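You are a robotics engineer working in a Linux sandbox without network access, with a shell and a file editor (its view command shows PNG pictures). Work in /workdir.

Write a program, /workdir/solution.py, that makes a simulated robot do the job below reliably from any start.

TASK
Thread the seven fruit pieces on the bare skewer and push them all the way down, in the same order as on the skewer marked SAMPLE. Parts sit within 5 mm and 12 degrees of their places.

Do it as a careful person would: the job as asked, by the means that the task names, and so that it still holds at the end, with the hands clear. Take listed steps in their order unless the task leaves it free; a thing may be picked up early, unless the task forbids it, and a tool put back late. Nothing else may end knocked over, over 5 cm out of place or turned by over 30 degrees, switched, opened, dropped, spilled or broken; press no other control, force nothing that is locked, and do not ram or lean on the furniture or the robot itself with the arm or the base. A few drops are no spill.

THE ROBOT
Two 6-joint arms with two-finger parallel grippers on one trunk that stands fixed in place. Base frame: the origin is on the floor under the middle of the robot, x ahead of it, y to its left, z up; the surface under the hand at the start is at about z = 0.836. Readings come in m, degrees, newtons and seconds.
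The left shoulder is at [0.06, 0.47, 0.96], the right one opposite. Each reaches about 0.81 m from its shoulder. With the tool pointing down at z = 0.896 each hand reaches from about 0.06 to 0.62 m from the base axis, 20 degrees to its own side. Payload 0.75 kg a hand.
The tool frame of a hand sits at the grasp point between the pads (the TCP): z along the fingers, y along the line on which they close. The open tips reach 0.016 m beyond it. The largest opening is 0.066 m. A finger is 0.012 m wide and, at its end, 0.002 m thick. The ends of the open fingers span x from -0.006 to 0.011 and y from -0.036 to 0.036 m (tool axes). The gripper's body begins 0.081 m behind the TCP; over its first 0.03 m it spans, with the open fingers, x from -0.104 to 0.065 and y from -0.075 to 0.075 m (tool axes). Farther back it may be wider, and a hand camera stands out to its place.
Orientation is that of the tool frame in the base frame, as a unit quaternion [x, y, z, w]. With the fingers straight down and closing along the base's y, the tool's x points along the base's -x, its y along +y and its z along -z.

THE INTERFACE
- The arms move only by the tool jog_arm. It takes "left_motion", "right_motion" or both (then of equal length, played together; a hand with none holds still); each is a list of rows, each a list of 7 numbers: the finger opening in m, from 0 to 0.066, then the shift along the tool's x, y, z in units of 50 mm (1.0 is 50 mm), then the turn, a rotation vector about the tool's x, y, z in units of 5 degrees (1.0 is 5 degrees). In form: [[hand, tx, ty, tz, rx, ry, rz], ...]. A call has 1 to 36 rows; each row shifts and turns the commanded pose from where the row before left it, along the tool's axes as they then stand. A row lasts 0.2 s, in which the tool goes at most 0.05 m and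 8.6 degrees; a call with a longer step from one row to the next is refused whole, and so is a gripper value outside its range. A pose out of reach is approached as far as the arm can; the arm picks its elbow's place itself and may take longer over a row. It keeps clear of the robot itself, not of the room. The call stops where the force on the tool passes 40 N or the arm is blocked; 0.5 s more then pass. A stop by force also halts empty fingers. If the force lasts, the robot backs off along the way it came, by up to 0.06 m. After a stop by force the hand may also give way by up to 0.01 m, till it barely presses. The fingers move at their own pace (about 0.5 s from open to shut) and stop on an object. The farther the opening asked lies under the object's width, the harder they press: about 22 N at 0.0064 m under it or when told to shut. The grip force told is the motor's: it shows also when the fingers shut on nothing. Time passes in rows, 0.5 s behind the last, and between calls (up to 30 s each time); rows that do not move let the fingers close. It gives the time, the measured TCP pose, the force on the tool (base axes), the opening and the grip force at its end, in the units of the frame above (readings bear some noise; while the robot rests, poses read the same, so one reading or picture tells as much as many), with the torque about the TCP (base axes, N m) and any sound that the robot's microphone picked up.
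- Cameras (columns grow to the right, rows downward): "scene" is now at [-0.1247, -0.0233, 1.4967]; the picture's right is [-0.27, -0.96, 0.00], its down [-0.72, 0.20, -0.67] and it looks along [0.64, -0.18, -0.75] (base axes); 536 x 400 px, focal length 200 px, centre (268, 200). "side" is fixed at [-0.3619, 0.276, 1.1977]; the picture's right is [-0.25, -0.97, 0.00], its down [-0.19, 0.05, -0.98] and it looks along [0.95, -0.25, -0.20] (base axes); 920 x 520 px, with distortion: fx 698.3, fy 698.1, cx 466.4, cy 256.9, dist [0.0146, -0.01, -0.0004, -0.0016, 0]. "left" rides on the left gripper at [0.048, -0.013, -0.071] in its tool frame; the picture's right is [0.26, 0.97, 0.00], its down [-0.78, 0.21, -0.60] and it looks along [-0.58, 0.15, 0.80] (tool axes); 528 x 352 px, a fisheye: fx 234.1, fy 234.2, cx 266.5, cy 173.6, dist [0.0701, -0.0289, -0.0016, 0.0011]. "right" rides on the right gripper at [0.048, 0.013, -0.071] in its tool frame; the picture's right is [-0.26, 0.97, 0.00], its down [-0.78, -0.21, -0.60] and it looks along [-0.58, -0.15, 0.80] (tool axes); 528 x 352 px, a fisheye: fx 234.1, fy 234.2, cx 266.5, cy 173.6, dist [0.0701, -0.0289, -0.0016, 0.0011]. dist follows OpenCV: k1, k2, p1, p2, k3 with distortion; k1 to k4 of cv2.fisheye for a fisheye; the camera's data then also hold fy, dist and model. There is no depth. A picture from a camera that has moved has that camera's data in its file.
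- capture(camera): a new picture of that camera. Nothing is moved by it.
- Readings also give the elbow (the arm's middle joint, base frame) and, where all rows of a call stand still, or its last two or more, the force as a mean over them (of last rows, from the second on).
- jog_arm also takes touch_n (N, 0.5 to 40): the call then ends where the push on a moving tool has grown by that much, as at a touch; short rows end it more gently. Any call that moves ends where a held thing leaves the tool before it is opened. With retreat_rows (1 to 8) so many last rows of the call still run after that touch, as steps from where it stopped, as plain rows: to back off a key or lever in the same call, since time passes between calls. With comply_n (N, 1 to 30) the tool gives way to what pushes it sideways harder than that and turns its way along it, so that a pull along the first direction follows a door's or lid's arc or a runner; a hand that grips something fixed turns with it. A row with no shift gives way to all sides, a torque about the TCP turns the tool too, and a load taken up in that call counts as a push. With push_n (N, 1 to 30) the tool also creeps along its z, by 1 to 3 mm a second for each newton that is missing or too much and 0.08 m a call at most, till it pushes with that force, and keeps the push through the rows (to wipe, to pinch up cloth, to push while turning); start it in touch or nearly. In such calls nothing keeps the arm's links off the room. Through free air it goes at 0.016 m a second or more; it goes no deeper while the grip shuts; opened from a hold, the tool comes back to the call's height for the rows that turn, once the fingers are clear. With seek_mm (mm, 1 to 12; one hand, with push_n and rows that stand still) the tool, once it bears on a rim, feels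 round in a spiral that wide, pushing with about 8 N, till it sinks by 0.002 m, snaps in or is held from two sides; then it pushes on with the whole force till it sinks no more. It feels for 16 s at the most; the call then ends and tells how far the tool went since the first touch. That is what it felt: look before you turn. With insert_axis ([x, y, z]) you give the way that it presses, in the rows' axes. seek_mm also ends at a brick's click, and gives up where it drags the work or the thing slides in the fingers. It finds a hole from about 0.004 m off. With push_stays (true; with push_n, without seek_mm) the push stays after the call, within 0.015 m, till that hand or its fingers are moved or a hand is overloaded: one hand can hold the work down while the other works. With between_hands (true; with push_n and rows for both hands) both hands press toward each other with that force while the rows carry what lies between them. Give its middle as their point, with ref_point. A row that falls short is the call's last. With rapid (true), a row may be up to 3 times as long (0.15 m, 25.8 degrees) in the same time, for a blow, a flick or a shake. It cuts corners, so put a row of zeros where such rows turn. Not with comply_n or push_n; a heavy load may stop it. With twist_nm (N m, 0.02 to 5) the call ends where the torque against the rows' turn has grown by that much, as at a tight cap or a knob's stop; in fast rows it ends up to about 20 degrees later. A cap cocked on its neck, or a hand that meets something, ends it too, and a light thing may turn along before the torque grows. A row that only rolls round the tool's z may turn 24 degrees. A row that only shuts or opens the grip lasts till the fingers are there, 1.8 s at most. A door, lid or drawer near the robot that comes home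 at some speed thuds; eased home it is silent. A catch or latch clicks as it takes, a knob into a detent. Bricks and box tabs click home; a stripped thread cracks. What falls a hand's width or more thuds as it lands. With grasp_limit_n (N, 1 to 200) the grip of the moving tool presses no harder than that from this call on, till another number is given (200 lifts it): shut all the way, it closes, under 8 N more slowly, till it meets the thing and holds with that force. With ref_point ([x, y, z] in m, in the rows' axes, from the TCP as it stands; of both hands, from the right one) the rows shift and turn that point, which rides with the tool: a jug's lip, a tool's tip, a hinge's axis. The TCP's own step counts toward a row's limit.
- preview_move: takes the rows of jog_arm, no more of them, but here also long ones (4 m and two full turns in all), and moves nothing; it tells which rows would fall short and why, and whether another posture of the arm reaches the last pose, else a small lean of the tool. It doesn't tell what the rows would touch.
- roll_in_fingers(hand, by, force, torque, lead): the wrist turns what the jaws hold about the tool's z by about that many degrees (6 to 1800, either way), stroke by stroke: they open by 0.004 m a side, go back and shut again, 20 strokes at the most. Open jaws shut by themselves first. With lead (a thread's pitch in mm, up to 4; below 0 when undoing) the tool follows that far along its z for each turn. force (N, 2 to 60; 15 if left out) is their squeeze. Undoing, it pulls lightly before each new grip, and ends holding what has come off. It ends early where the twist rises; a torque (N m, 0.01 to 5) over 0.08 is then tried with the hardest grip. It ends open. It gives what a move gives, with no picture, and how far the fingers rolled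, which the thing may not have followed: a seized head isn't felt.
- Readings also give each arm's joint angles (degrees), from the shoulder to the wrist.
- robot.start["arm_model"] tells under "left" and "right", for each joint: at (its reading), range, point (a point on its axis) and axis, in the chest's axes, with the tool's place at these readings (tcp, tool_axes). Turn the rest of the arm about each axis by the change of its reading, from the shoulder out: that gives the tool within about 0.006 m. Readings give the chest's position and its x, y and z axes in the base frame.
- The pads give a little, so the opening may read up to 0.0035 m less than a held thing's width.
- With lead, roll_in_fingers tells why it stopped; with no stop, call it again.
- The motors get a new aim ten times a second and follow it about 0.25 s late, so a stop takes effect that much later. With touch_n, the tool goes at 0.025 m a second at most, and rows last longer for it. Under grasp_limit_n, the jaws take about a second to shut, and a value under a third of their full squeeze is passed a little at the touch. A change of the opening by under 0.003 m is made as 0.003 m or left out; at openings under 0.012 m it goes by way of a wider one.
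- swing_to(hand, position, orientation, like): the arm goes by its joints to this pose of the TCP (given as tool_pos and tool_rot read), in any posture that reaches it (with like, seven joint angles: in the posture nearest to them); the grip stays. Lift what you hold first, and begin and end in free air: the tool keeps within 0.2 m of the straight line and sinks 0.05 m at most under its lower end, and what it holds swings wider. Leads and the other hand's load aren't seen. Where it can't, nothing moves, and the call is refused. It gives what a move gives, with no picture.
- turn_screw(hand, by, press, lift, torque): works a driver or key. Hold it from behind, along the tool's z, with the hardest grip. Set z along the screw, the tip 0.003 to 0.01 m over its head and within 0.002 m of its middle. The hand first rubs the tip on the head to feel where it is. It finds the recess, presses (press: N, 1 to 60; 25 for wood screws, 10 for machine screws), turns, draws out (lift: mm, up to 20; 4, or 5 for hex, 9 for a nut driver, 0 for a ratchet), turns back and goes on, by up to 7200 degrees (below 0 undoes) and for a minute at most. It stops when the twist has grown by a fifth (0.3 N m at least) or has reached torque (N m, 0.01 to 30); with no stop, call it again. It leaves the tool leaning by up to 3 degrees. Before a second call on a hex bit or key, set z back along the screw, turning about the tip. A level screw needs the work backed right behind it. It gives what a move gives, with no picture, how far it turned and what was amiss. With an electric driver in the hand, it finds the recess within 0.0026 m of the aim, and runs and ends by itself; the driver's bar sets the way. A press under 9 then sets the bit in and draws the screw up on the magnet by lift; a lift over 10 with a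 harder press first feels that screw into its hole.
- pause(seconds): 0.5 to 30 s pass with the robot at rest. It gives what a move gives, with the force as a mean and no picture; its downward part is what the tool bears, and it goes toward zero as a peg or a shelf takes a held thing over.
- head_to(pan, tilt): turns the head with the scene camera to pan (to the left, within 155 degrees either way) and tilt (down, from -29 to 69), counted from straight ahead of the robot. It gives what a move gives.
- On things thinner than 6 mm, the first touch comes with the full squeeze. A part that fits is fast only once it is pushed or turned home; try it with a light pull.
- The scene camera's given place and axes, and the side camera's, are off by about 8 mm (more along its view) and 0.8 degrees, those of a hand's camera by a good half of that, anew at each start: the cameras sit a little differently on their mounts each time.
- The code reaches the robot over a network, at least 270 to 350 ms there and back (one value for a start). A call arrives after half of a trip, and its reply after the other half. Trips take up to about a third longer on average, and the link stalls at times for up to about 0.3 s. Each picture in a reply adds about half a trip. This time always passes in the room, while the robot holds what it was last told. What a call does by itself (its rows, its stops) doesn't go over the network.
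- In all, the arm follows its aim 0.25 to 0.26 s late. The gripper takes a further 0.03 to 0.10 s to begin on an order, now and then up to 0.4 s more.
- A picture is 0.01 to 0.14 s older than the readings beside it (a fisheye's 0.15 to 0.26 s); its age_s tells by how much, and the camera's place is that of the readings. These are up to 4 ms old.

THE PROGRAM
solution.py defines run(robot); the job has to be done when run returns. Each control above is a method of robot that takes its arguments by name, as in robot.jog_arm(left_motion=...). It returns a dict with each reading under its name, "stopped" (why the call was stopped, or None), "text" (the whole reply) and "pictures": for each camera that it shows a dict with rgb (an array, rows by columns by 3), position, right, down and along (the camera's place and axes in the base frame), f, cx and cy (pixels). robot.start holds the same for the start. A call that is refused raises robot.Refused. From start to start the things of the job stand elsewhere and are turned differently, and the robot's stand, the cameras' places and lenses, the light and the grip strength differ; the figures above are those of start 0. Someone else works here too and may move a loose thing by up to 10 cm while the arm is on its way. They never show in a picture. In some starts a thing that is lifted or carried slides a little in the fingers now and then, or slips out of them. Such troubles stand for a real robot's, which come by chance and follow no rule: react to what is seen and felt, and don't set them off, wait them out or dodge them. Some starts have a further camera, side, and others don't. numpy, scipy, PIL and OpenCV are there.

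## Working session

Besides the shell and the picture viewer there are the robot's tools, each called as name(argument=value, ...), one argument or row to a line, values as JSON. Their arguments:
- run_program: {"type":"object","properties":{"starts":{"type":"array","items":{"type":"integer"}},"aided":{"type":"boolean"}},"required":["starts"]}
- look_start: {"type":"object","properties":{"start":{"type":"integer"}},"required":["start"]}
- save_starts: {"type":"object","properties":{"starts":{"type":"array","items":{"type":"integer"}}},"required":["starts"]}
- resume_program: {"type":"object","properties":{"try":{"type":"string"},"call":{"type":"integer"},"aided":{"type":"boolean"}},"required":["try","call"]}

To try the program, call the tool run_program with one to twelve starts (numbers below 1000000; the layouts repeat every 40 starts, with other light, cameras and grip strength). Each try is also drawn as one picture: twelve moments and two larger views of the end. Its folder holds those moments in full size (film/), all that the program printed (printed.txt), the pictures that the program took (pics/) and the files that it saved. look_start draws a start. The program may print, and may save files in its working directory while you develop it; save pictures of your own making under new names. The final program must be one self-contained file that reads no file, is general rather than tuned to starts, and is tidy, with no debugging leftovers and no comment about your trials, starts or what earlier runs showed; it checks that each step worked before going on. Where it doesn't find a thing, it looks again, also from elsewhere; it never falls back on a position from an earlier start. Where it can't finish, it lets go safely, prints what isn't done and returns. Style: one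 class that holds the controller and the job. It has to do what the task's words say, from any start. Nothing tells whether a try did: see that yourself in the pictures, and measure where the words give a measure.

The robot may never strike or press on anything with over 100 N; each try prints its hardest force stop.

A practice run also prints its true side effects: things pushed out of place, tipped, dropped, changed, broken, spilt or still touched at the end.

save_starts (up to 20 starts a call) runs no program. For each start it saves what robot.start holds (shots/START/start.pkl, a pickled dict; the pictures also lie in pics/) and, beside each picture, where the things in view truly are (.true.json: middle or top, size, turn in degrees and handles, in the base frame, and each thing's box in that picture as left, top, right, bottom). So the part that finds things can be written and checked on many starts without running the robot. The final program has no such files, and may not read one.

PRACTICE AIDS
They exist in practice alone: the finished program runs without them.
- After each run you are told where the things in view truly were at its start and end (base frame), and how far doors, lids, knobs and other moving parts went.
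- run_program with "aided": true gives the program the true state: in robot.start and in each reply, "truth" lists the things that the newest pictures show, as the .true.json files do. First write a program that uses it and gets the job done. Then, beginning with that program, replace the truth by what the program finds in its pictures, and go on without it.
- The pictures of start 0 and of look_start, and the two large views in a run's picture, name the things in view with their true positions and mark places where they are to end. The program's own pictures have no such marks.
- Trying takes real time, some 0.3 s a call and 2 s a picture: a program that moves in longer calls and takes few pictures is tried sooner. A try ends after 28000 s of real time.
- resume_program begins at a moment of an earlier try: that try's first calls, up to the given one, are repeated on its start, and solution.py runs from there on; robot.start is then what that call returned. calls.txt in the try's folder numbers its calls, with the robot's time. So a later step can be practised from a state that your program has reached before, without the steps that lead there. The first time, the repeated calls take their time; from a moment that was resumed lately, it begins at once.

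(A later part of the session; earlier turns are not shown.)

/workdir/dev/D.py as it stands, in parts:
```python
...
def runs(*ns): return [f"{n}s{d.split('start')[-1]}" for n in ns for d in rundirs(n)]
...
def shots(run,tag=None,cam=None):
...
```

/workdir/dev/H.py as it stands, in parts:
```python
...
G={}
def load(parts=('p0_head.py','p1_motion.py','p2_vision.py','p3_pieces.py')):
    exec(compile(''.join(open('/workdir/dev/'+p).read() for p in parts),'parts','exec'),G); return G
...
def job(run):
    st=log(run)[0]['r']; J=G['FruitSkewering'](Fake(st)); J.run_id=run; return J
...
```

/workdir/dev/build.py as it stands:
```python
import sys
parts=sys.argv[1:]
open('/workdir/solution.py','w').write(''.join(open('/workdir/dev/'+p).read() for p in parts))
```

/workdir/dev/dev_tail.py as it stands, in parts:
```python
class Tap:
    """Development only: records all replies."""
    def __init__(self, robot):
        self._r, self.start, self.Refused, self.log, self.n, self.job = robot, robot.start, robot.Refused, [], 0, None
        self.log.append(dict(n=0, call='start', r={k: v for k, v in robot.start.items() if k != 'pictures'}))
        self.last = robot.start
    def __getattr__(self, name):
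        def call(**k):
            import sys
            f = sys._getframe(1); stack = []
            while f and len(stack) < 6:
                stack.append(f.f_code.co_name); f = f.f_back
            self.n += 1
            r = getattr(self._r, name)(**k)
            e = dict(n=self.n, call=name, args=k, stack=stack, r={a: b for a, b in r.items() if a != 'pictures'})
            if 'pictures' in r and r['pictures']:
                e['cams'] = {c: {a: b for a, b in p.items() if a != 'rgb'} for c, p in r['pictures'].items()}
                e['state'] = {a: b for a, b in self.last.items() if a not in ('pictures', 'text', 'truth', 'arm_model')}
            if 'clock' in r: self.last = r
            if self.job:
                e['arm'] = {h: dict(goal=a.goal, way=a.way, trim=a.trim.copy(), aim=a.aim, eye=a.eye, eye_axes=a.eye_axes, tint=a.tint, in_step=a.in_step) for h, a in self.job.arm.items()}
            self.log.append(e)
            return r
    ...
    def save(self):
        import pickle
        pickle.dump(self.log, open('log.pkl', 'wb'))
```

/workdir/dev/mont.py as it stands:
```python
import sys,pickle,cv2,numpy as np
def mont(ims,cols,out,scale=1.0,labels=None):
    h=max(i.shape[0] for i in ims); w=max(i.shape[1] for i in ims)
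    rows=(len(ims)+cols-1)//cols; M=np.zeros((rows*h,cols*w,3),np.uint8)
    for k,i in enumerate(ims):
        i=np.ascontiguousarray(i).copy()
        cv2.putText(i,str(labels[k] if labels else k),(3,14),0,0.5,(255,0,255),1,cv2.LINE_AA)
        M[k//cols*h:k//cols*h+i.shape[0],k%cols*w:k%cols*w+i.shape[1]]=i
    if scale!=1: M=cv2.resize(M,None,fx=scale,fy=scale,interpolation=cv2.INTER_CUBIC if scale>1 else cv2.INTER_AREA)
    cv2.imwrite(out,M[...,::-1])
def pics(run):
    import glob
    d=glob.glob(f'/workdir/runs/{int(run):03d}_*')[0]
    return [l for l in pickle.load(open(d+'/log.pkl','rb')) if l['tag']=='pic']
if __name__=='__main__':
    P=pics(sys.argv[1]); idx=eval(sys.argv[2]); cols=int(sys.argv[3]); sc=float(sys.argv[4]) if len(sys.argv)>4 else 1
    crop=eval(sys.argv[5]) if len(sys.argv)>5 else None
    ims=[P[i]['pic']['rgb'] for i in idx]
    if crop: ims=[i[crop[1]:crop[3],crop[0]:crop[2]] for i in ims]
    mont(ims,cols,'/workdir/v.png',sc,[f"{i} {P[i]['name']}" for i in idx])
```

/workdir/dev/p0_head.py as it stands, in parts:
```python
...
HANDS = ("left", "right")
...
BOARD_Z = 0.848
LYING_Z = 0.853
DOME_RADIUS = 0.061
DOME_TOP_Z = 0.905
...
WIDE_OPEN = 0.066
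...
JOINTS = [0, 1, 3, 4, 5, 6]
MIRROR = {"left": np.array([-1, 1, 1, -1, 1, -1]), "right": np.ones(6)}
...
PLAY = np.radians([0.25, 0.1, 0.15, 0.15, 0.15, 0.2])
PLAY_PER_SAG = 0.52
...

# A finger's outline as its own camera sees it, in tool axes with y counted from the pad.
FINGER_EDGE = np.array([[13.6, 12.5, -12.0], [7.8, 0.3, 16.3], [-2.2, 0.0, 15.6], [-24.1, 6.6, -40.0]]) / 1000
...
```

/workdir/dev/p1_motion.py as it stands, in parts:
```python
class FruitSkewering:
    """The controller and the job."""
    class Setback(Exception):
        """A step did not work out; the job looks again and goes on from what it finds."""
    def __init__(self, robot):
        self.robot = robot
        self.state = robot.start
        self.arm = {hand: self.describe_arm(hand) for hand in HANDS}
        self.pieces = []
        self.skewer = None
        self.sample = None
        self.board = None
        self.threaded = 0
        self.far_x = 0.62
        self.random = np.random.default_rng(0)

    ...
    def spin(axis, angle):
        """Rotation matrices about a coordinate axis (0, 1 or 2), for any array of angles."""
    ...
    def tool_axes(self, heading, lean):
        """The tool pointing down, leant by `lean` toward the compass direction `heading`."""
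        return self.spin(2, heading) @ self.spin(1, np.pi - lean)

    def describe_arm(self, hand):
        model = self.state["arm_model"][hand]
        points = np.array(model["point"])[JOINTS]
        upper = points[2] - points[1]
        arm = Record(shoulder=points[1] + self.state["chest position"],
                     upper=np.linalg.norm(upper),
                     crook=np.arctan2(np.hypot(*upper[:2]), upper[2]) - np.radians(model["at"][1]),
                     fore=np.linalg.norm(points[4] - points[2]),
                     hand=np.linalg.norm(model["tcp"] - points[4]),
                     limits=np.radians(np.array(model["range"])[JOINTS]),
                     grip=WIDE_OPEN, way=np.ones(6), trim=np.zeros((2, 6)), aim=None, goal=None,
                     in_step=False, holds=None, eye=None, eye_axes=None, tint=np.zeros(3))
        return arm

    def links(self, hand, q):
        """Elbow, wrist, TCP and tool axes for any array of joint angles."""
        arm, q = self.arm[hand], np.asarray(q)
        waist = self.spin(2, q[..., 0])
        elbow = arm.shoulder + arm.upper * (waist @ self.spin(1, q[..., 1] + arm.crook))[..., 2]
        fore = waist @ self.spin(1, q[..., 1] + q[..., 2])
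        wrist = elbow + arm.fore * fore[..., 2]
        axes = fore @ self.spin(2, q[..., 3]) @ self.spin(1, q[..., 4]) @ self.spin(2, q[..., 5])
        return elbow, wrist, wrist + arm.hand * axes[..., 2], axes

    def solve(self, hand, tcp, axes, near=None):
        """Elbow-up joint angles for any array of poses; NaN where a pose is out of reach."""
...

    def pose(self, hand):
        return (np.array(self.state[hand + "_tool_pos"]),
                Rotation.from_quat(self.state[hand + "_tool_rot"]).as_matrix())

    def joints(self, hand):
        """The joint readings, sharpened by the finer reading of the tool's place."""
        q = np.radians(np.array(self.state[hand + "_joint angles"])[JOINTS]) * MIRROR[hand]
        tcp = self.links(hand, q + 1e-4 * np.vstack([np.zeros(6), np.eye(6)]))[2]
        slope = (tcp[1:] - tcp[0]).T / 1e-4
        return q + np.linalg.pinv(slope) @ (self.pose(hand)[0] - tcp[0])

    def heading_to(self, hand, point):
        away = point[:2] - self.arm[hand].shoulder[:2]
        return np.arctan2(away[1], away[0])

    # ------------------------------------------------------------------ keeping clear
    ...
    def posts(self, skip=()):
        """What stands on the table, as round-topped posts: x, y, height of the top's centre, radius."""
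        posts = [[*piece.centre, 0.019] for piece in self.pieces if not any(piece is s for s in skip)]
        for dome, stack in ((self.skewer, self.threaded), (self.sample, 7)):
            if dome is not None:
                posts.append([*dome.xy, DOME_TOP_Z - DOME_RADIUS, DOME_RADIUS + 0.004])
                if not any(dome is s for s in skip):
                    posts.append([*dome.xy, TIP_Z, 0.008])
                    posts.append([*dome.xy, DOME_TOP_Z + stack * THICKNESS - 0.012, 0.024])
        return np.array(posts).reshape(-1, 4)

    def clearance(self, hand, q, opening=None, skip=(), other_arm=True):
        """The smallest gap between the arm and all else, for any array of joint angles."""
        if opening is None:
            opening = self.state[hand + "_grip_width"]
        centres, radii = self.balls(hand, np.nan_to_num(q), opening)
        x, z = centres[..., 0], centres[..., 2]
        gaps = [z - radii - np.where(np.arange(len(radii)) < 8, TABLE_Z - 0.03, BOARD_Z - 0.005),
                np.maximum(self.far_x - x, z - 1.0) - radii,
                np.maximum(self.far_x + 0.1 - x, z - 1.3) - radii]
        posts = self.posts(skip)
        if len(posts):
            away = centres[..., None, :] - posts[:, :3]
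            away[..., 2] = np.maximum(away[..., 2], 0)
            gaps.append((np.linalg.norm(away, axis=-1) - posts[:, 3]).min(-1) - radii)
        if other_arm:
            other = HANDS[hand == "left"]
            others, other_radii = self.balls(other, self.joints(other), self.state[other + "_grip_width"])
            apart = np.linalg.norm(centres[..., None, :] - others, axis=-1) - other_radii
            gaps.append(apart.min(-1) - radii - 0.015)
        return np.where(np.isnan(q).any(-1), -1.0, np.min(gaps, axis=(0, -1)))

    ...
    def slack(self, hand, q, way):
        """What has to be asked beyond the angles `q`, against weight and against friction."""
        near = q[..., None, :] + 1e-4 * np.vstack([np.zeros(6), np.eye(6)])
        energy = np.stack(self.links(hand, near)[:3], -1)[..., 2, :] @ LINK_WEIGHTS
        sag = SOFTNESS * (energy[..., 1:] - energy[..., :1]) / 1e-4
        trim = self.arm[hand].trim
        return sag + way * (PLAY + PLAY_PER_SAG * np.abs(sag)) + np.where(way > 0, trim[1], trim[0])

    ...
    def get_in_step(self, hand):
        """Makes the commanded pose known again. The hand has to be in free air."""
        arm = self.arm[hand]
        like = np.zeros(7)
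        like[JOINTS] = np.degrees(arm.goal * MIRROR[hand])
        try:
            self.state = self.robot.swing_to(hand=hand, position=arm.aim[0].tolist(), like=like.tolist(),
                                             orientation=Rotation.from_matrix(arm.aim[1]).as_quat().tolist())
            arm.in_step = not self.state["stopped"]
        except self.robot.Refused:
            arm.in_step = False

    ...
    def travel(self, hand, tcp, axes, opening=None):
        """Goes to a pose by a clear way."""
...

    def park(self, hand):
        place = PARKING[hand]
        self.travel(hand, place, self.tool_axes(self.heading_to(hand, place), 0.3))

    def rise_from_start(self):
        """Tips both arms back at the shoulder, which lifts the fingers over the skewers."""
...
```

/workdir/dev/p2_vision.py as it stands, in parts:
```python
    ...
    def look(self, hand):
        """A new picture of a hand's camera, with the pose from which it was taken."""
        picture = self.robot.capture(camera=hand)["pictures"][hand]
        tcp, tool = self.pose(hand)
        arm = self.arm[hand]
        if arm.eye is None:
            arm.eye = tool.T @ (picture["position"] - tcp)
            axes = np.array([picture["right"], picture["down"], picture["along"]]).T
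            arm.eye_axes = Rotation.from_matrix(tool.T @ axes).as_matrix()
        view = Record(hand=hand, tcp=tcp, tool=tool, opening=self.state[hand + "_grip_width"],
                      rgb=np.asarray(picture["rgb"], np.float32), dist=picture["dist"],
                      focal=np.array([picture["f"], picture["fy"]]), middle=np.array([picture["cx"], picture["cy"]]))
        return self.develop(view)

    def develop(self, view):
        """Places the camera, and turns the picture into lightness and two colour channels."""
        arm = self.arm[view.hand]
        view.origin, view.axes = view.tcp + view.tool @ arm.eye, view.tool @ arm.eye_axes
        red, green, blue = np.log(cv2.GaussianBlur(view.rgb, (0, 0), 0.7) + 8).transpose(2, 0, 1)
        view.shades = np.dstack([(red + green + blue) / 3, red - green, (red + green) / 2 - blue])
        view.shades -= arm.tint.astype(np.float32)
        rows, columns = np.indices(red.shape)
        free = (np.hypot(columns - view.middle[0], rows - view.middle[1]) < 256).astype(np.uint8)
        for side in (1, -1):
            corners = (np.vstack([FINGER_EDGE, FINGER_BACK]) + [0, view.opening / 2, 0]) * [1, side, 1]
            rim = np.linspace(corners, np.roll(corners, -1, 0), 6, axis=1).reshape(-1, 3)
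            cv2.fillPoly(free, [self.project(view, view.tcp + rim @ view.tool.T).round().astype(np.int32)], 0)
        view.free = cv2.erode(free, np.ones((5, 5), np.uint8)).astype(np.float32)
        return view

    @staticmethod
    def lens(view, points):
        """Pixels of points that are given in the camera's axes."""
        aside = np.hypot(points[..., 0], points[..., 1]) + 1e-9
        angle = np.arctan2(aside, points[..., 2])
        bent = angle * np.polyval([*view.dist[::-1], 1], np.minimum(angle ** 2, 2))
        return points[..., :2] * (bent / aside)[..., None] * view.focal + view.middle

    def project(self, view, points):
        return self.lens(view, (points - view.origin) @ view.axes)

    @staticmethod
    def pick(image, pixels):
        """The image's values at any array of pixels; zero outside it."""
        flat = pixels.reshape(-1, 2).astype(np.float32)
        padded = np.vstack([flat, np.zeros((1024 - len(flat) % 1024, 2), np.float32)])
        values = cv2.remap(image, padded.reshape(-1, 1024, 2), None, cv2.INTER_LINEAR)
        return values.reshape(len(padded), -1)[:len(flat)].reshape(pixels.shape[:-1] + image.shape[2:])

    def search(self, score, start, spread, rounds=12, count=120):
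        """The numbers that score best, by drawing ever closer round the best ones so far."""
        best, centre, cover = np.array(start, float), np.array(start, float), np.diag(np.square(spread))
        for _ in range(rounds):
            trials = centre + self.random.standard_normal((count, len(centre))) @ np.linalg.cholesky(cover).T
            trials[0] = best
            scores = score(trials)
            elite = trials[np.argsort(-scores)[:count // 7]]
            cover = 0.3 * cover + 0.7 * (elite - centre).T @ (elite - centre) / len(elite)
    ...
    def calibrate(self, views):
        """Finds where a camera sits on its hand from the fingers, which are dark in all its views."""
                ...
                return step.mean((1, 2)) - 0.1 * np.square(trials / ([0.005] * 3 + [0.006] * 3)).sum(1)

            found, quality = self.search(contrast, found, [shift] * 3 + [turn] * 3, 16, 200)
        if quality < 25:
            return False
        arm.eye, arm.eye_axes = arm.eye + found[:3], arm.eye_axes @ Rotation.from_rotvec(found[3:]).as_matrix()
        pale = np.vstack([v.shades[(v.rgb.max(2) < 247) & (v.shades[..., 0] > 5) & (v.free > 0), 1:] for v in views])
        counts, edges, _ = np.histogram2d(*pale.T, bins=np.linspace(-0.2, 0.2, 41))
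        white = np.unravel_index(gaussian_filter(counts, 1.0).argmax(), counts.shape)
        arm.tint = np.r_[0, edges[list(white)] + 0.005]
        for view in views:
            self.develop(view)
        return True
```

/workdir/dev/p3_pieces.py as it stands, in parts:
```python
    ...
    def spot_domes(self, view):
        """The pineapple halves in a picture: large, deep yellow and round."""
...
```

```bash
cd /workdir/dev && cp p1_motion.py p1_old.py && cp p2_vision.py p2_old.py && python3 - <<'E'
import re
s=open('p1_motion.py').read()
def rep(a,b,cnt=1):
    global s
    assert a in s,a
    s=s.replace(a,b) if cnt==0 else s.replace(a,b,cnt)
rep('''        self.board = None
''','''        self.board = None
        self.sightings = []
        self.margin = 0.03
''')
rep('''                     grip=WIDE_OPEN, way=np.ones(6), trim=np.zeros((2, 6)), aim=None, goal=None,
                     in_step=False, holds=None, eye=None, eye_axes=None, tint=np.zeros(3))
        return arm
''','''                     offset=np.zeros(6), way=np.ones(6), trim=np.zeros((2, 6)), aim=None, goal=None,
                     in_step=False, grip=WIDE_OPEN, holds=None, tint=np.zeros(3))
        picture = self.state["pictures"][hand]
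        tool = Rotation.from_quat(self.state[hand + "_tool_rot"]).inv()
        arm.eye = tool.apply(np.subtract(picture["position"], self.state[hand + "_tool_pos"]))
        axes = Rotation.from_matrix(np.array([picture["right"], picture["down"], picture["along"]]).T)
        arm.eye_axes = (tool * axes).as_matrix()
        return arm
''')
a=s.index('    def pose(self, hand):'); b=s.index('    def heading_to')
s=s[:a]+'''    def joints(self, hand):
        """The joint readings, sharpened by the finer reading of the tool's place, and corrected."""
        q = np.radians(np.array(self.state[hand + "_joint angles"])[JOINTS]) * MIRROR[hand]
        tcp = self.links(hand, q + 1e-4 * np.vstack([np.zeros(6), np.eye(6)]))[2]
        slope = (tcp[1:] - tcp[0]).T / 1e-4
        return q + np.linalg.pinv(slope) @ (self.state[hand + "_tool_pos"] - tcp[0]) + self.arm[hand].offset

    def pose(self, hand):
        return self.links(hand, self.joints(hand))[2:]

'''+s[b:]
rep('''        return np.array(posts).reshape(-1, 4)''','''        return np.array(posts).reshape(-1, 4)''')
rep('''            gaps.append((np.linalg.norm(away, axis=-1) - posts[:, 3]).min(-1) - radii)''','''            gaps.append((np.linalg.norm(away, axis=-1) - posts[:, 3]).min(-1) - radii - self.margin)''')
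rep('''            gaps.append(apart.min(-1) - radii - 0.015)''','''            gaps.append(apart.min(-1) - radii - 0.01 - self.margin)''')
rep('''        """What has to be asked beyond the angles `q`, against weight and against friction."""''','''        """What has to be asked beyond the angles `q`: against weight, friction and false readings."""''')
rep('''        trim = self.arm[hand].trim
        return sag + way * (PLAY + PLAY_PER_SAG * np.abs(sag)) + np.where(way > 0, trim[1], trim[0])''','''        arm = self.arm[hand]
        friction = way * (PLAY + PLAY_PER_SAG * np.abs(sag)) + np.where(way > 0, arm.trim[1], arm.trim[0])
        return sag + friction - arm.offset''')
rep('np.degrees(arm.goal * MIRROR[hand])','np.degrees((arm.goal - arm.offset) * MIRROR[hand])')
rep('''    def park(self, hand):''','''    def vantage(self, hand, target, heading, lean, distance, ahead=0.2):
        """The clear pose nearest to the one asked for from which the camera has the target in view."""
        changes = self.random.normal(0, 1, (3000, 3)) * np.linspace(0, 1, 3000)[:, None]
        axes = self.tool_axes(self.heading_to(hand, target) + heading + 0.5 * changes[:, 0], lean + 0.25 * changes[:, 1])
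        sight = np.outer(distance * np.exp(0.2 * changes[:, 2]), [-np.sin(ahead), 0, np.cos(ahead)])
        tcp = target - np.einsum("pij,pj->pi", axes, self.arm[hand].eye + sight)
        q = self.solve(hand, tcp, axes)
        clear = (self.clearance(hand, q, WIDE_OPEN) > 0.025) & (tcp[:, 2] > 0.92) & self.handy(q)
        if not clear.any():
            raise self.Setback(f"no clear view for the {hand} camera")
        best = np.where(clear, np.square(changes).sum(1), np.inf).argmin()
        return tcp[best], axes[best]

    def park(self, hand):''')
rep('''    def heading_to(self''','''    @staticmethod
    def handy(q):
        """Whether joint angles keep off the stretched wrist, round which the forearm whirls."""
        return (np.abs(q[..., 4]) > 0.2) & (np.abs(q[..., 3]) < 1.45)

    def heading_to(self''')
open('p1_motion.py','w').write(s)

s=open('p2_vision.py').read()
a=s.index('        tcp, tool = self.pose(hand)'); b=s.index('        red, green, blue')
s=s[:a]+'''        view = Record(hand=hand, reading=self.joints(hand) - self.arm[hand].offset,
                      opening=self.state[hand + "_grip_width"], rgb=np.asarray(picture["rgb"], np.float32),
                      focal=np.array([picture["f"], picture["fy"]]), middle=np.array([picture["cx"], picture["cy"]]),
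                      dist=picture["dist"])
        return self.develop(view)

    def develop(self, view):
        """Places the camera, and turns the picture into lightness and two colour channels."""
        arm = self.arm[view.hand]
        view.tcp, view.tool = self.links(view.hand, view.reading + arm.offset)[2:]
        view.origin, view.axes = view.tcp + view.tool @ arm.eye, view.tool @ arm.eye_axes
'''+s[b:]
rep('''        white = np.unravel_index(gaussian_filter(counts, 1.0).argmax(), counts.shape)''','''        likely = np.exp(-0.5 * np.square((edges[1:] - 0.005) / 0.07))
        white = np.unravel_index((gaussian_filter(counts, 1.0) * np.outer(likely, likely)).argmax(), counts.shape)''')
open('p2_vision.py','w').write(s)

s=open('p3_pieces.py').read()
s+='''
    @staticmethod
    def whiteness(view):
        plain = np.exp(-0.5 * np.square(view.shades[..., 1:] / [0.05, 0.09]).sum(2))
        return (plain * np.clip((view.shades[..., 0] - 4.5) / 0.4, 0, 1)).astype(np.float32)

    def spot_board(self, views):
        """The white board's middle and turn, from all these pictures together."""
        side = np.linspace(-0.8, 0.8, 9)
        rim = np.vstack([np.c_[side * 0 + end, side][:, ::order] for end in (1, -1) for order in (1, -1)])
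        rim = np.c_[rim * BOARD_SIZE / 2, np.zeros(len(rim))]
        layers = [cv2.GaussianBlur(np.dstack([self.whiteness(view), view.free]), (0, 0), 2) for view in views]

        def score(trials):
            centres = np.c_[trials[:, :2], np.full(len(trials), BOARD_Z)][:, None]
            ring, total, count = rim @ self.spin(2, -trials[:, 2]), 0, 20
            for view, image in zip(views, layers):
                core, inside, outside = [self.pick(image, self.project(view, centres + s * ring)) for s in (0.5, 0.9, 1.1)]
                seen = inside[..., 1] * outside[..., 1]
                total += (seen * (inside[..., 0] - outside[..., 0] + 0.5 * core[..., 0])).sum(1)
                count += seen.sum(1)
            return total / count

        trials = np.mgrid[0.33:0.62:0.01, -0.15:0.3:0.01, 0:1].reshape(3, -1).T
        found, quality = self.search(score, trials[score(trials).argmax()], [0.006, 0.006, 0.1], 8, 70)
        return Record(centre=np.r_[found[:2], BOARD_Z], axes=self.spin(2, found[2]), quality=quality)
'''
open('p3_pieces.py','w').write(s)
s=open('p0_head.py').read()
rep('LYING_Z = 0.853\n','BOARD_SIZE = np.array([0.19, 0.20])\nLYING_Z = 0.854\n')
open('p0_head.py','w').write(s)
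s=open('dev_tail.py').read()
rep("eye=a.eye,","offset=a.offset.copy(), holds=__import__('copy').deepcopy(a.holds), eye=a.eye,")
rep("r={k: v for k, v in robot.start.items() if k != 'pictures'}))","r={k: v for k, v in robot.start.items() if k != 'pictures'}, cams={c: {a: b for a, b in p.items() if a != 'rgb'} for c, p in robot.start.get('pictures', {}).items()}))")
open('dev_tail.py','w').write(s)
E
cat > c2.py <<'E'


def run(robot):
    import traceback
    tap = Tap(robot); J = FruitSkewering(tap); tap.job = J; rad = np.radians
    def snap(h, tag):
        v = J.look(h); tap.log[-1]['tag'] = tag; return v
    try:
        T = robot.start['truth']
        g = lambda n: [t for t in T if n in t['name']]
        J.far_x = 0.75
        J.rise_from_start()
        J.park('left')
        V = []
        for x, y, h, lean in ((0.30, -0.28, 0, 4), (0.37, -0.22, 0, 15), (0.37, -0.05, 15, 14), (0.29, -0.08, 0, 6)):
            J.travel('right', np.array([x, y, 1.135]), J.tool_axes(rad(h), rad(lean))); V.append(snap('right', 'high'))
        print(J.calibrate(V), J.arm['right'].tint.round(2))
        D = sorted([d for v in V for d in J.spot_domes(v)], key=lambda d: -d.quality)
        a = D[0]; b = [d for d in D if np.linalg.norm(d.xy - a.xy) > 0.11][0]
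        J.sample, J.skewer = sorted([a, b], key=lambda d: d.xy[1]); J.threaded = 7
        J.board = J.spot_board(V); B = J.board.centre
        print('board', (B[:2] - g('board')[0]['centre'][:2]).round(3), round(J.board.quality, 2), 'domes', (J.skewer.xy - g('bare')[0]['centre'][:2]).round(3), (J.sample.xy - g('sample')[0]['centre'][:2]).round(3))
        J.far_x = B[0] + 0.16
        K = np.r_[J.skewer.xy, 0.9]; S = np.r_[J.sample.xy, 0.97]
        plan = {'right': [(B + [-.07, -.1, 0], 0, 20, .27, 'aim'), (B + [.06, -.1, 0], -25, 33, .25, 'aim'), (B + [-.02, 0, 0], 25, 40, .27, 'aim'), (B + [-.05, -.1, 0], -35, 42, .22, 'aim'), (S, 0, 45, .22, 'sample'), (K + [0, 0, .07], 0, 45, .22, 'bare')],
                'left': [(B + [-.07, .08, 0], 0, 12, .27, 'aim'), (B + [.06, .08, 0], 25, 25, .25, 'aim'), (B + [.07, -.04, 0], -15, 38, .24, 'aim'), (B + [-.07, -.06, 0], 25, 22, .27, 'aim'), (B + [-.02, .04, 0], -35, 35, .25, 'aim'), (B + [0, -.14, 0], 0, 30, .27, 'aim'), (K + [0, 0, .1], 0, 52, .22, 'watch')]}
        for h in ('right', 'left'):
            J.park(HANDS[h == 'left'])
            for t, hd, lean, d, tag in plan[h]:
                try:
                    J.travel(h, *J.vantage(h, t, rad(hd), rad(lean), d)); snap(h, tag)
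                except J.Setback as e: print(h, tag, e)
    except Exception:
        traceback.print_exc()
    finally:
        tap.save()
E
python3 build.py p0_head.py p1_motion.py p2_vision.py p3_pieces.py dev_tail.py c2.py
python3 - <<'E'
import sys; sys.path.insert(0,'/workdir/dev')
import pickle,types,numpy as np
G={}; exec(open('/workdir/solution.py').read(),G)
st=pickle.load(open('/workdir/shots/0/start.pkl','rb')); J=G['FruitSkewering'](types.SimpleNamespace(start=st))
for h in ('left','right'): print(J.arm[h].eye,J.arm[h].eye_axes[:,2],J.arm[h].limits.round(2).tolist(),J.arm[h].upper,J.arm[h].fore,J.arm[h].hand)
for c in ('left','right'):
    print(np.array([G['FruitSkewering'](types.SimpleNamespace(start=pickle.load(open(f'/workdir/shots/{s}/start.pkl','rb')))).arm[c].eye for s in range(0,40,8)]).round(4).tolist())
E
```

```text
[ 0.04783947 -0.01165942 -0.0711694 ] [-0.5765767   0.15270818  0.80264533] [[-3.05, 3.05], [-1.82, 1.22], [0.03, 3.11], [-3.05, 3.05], [-1.83, 2.2], [-3.05, 3.05]] 0.3058480995527028 0.3000285486416251 0.19974719021803533
[ 0.0473933   0.01277148 -0.07128081] [-0.5764421  -0.15420712  0.8024554 ] [[-3.05, 3.05], [-1.82, 1.22], [0.03, 3.11], [-3.05, 3.05], [-1.83, 2.2], [-3.05, 3.05]] 0.30581308016499226 0.3000254655858399 0.19973830378773125
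[[0.0478, -0.0117, -0.0712], [0.047, -0.0127, -0.0715], [0.0507, -0.0125, -0.0691], [0.0469, -0.0124, -0.0709], [0.0483, -0.0135, -0.0711]]
[[0.0474, 0.0128, -0.0713], [0.0479, 0.0117, -0.0711], [0.047, 0.0131, -0.0713], [0.0475, 0.0122, -0.0712], [0.0488, 0.0127, -0.0712]]
```

```bash
cd /workdir/dev && python3 - <<'E'
from D import *
from scipy.spatial.transform import Rotation as R
np.set_printoptions(precision=4,suppress=True,linewidth=200)
for c in ('left','right'):
  for r in ['15s5']+runs(16):
    E=[];A=[]
    for s in shots(r,cam=c):
        t=R.from_quat(s['state'][c+'_tool_rot']).inv(); p=s['meta']
        E.append(t.apply(np.subtract(p['position'],s['state'][c+'_tool_pos']))); A.append((t*R.from_matrix(np.array([p['right'],p['down'],p['along']]).T)).as_euler('ZXZ',degrees=True))
    if E: print(c,r,np.mean(E,0),np.std(E,0),np.mean(A,0).round(2),np.std(A,0).round(2))
E
```

```text
left 15s5 [ 0.0473 -0.0127 -0.0705] [0.0004 0.0005 0.0003] [-104.76   36.66   74.06] [  0.09   0.09 163.95]
left 16s18 [ 0.0487 -0.0126 -0.0713] [0.0003 0.0002 0.0002] [-104.78   36.69   59.96] [  0.1    0.05 169.62]
left 16s19 [ 0.0472 -0.0124 -0.0705] [0.0003 0.0004 0.0004] [-104.84   36.6  -148.58] [  0.1    0.07 101.36]
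left 16s2 [ 0.0475 -0.0126 -0.0706] [0.0003 0.0003 0.0003] [-104.76   36.67  128.47] [  0.12   0.07 125.92]
left 16s25 [ 0.0482 -0.0135 -0.0711] [0.0004 0.0002 0.0003] [-104.89   36.59  -94.2 ] [  0.11   0.05 153.27]
left 16s38 [ 0.0478 -0.0118 -0.0711] [0.0004 0.0002 0.0003] [-104.86   36.7   -52.93] [  0.1    0.05 171.96]
right 15s5 [ 0.0484  0.0121 -0.0712] [0.0004 0.0004 0.0003] [-75.13  36.65  81.79] [  0.09   0.07 160.29]
right 16s18 [ 0.048   0.0134 -0.0711] [0.0003 0.0003 0.0002] [-75.18  36.69 -89.97] [  0.07   0.03 155.82]
right 16s19 [ 0.0481  0.0119 -0.0711] [0.0006 0.0003 0.0003] [ -75.27   36.64 -179.82] [0.09 0.06 0.07]
right 16s2 [ 0.0482  0.0121 -0.071 ] [0.0003 0.0003 0.0001] [-75.05  36.7  179.84] [0.1  0.12 0.08]
right 16s25 [ 0.0484  0.0135 -0.0711] [0.0003 0.0003 0.0003] [ -75.18   36.66 -179.92] [0.1  0.07 0.05]
right 16s38 [ 0.0485  0.0125 -0.0701] [0.0004 0.0002 0.0002] [-75.27  36.68 -49.05] [  0.12   0.06 173.04]
```

```bash
cd /workdir/dev && python3 - <<'E'
s=open('p1_motion.py').read()
a=s.index('                     in_step=False, grip=WIDE_OPEN'); b=s.index('    def links(')
s=s[:a]+'''                     in_step=False, grip=WIDE_OPEN, holds=None, tint=np.zeros(3), eye=EYE[hand],
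                     eye_axes=Rotation.from_euler("ZXZ", EYE_ANGLES[hand], degrees=True).as_matrix())
        return arm

'''+s[b:]
open('p1_motion.py','w').write(s)
s=open('p0_head.py').read()
s=s.replace('''# A finger's outline''','''# Where the cameras are meant to sit on the hands, in tool axes.
EYE = {"left": np.array([0.048, -0.0128, -0.071]), "right": np.array([0.048, 0.0128, -0.071])}
EYE_ANGLES = {"left": [-104.82, 36.66, 180], "right": [-75.18, 36.66, 180]}

# A finger's outline''')
open('p0_head.py','w').write(s)
E
python3 build.py p0_head.py p1_motion.py p2_vision.py p3_pieces.py dev_tail.py c2.py; python3 -c "
from H import *
J=job('16s19'); print(J.arm['left'].eye_axes.T.round(2),J.arm['right'].eye_axes.T.round(2))"
```

```text
[[ 0.26  0.97  0.  ]
 [-0.78  0.21 -0.6 ]
 [-0.58  0.15  0.8 ]] [[-0.26  0.97  0.  ]
 [-0.78 -0.21 -0.6 ]
 [-0.58 -0.15  0.8 ]]
```

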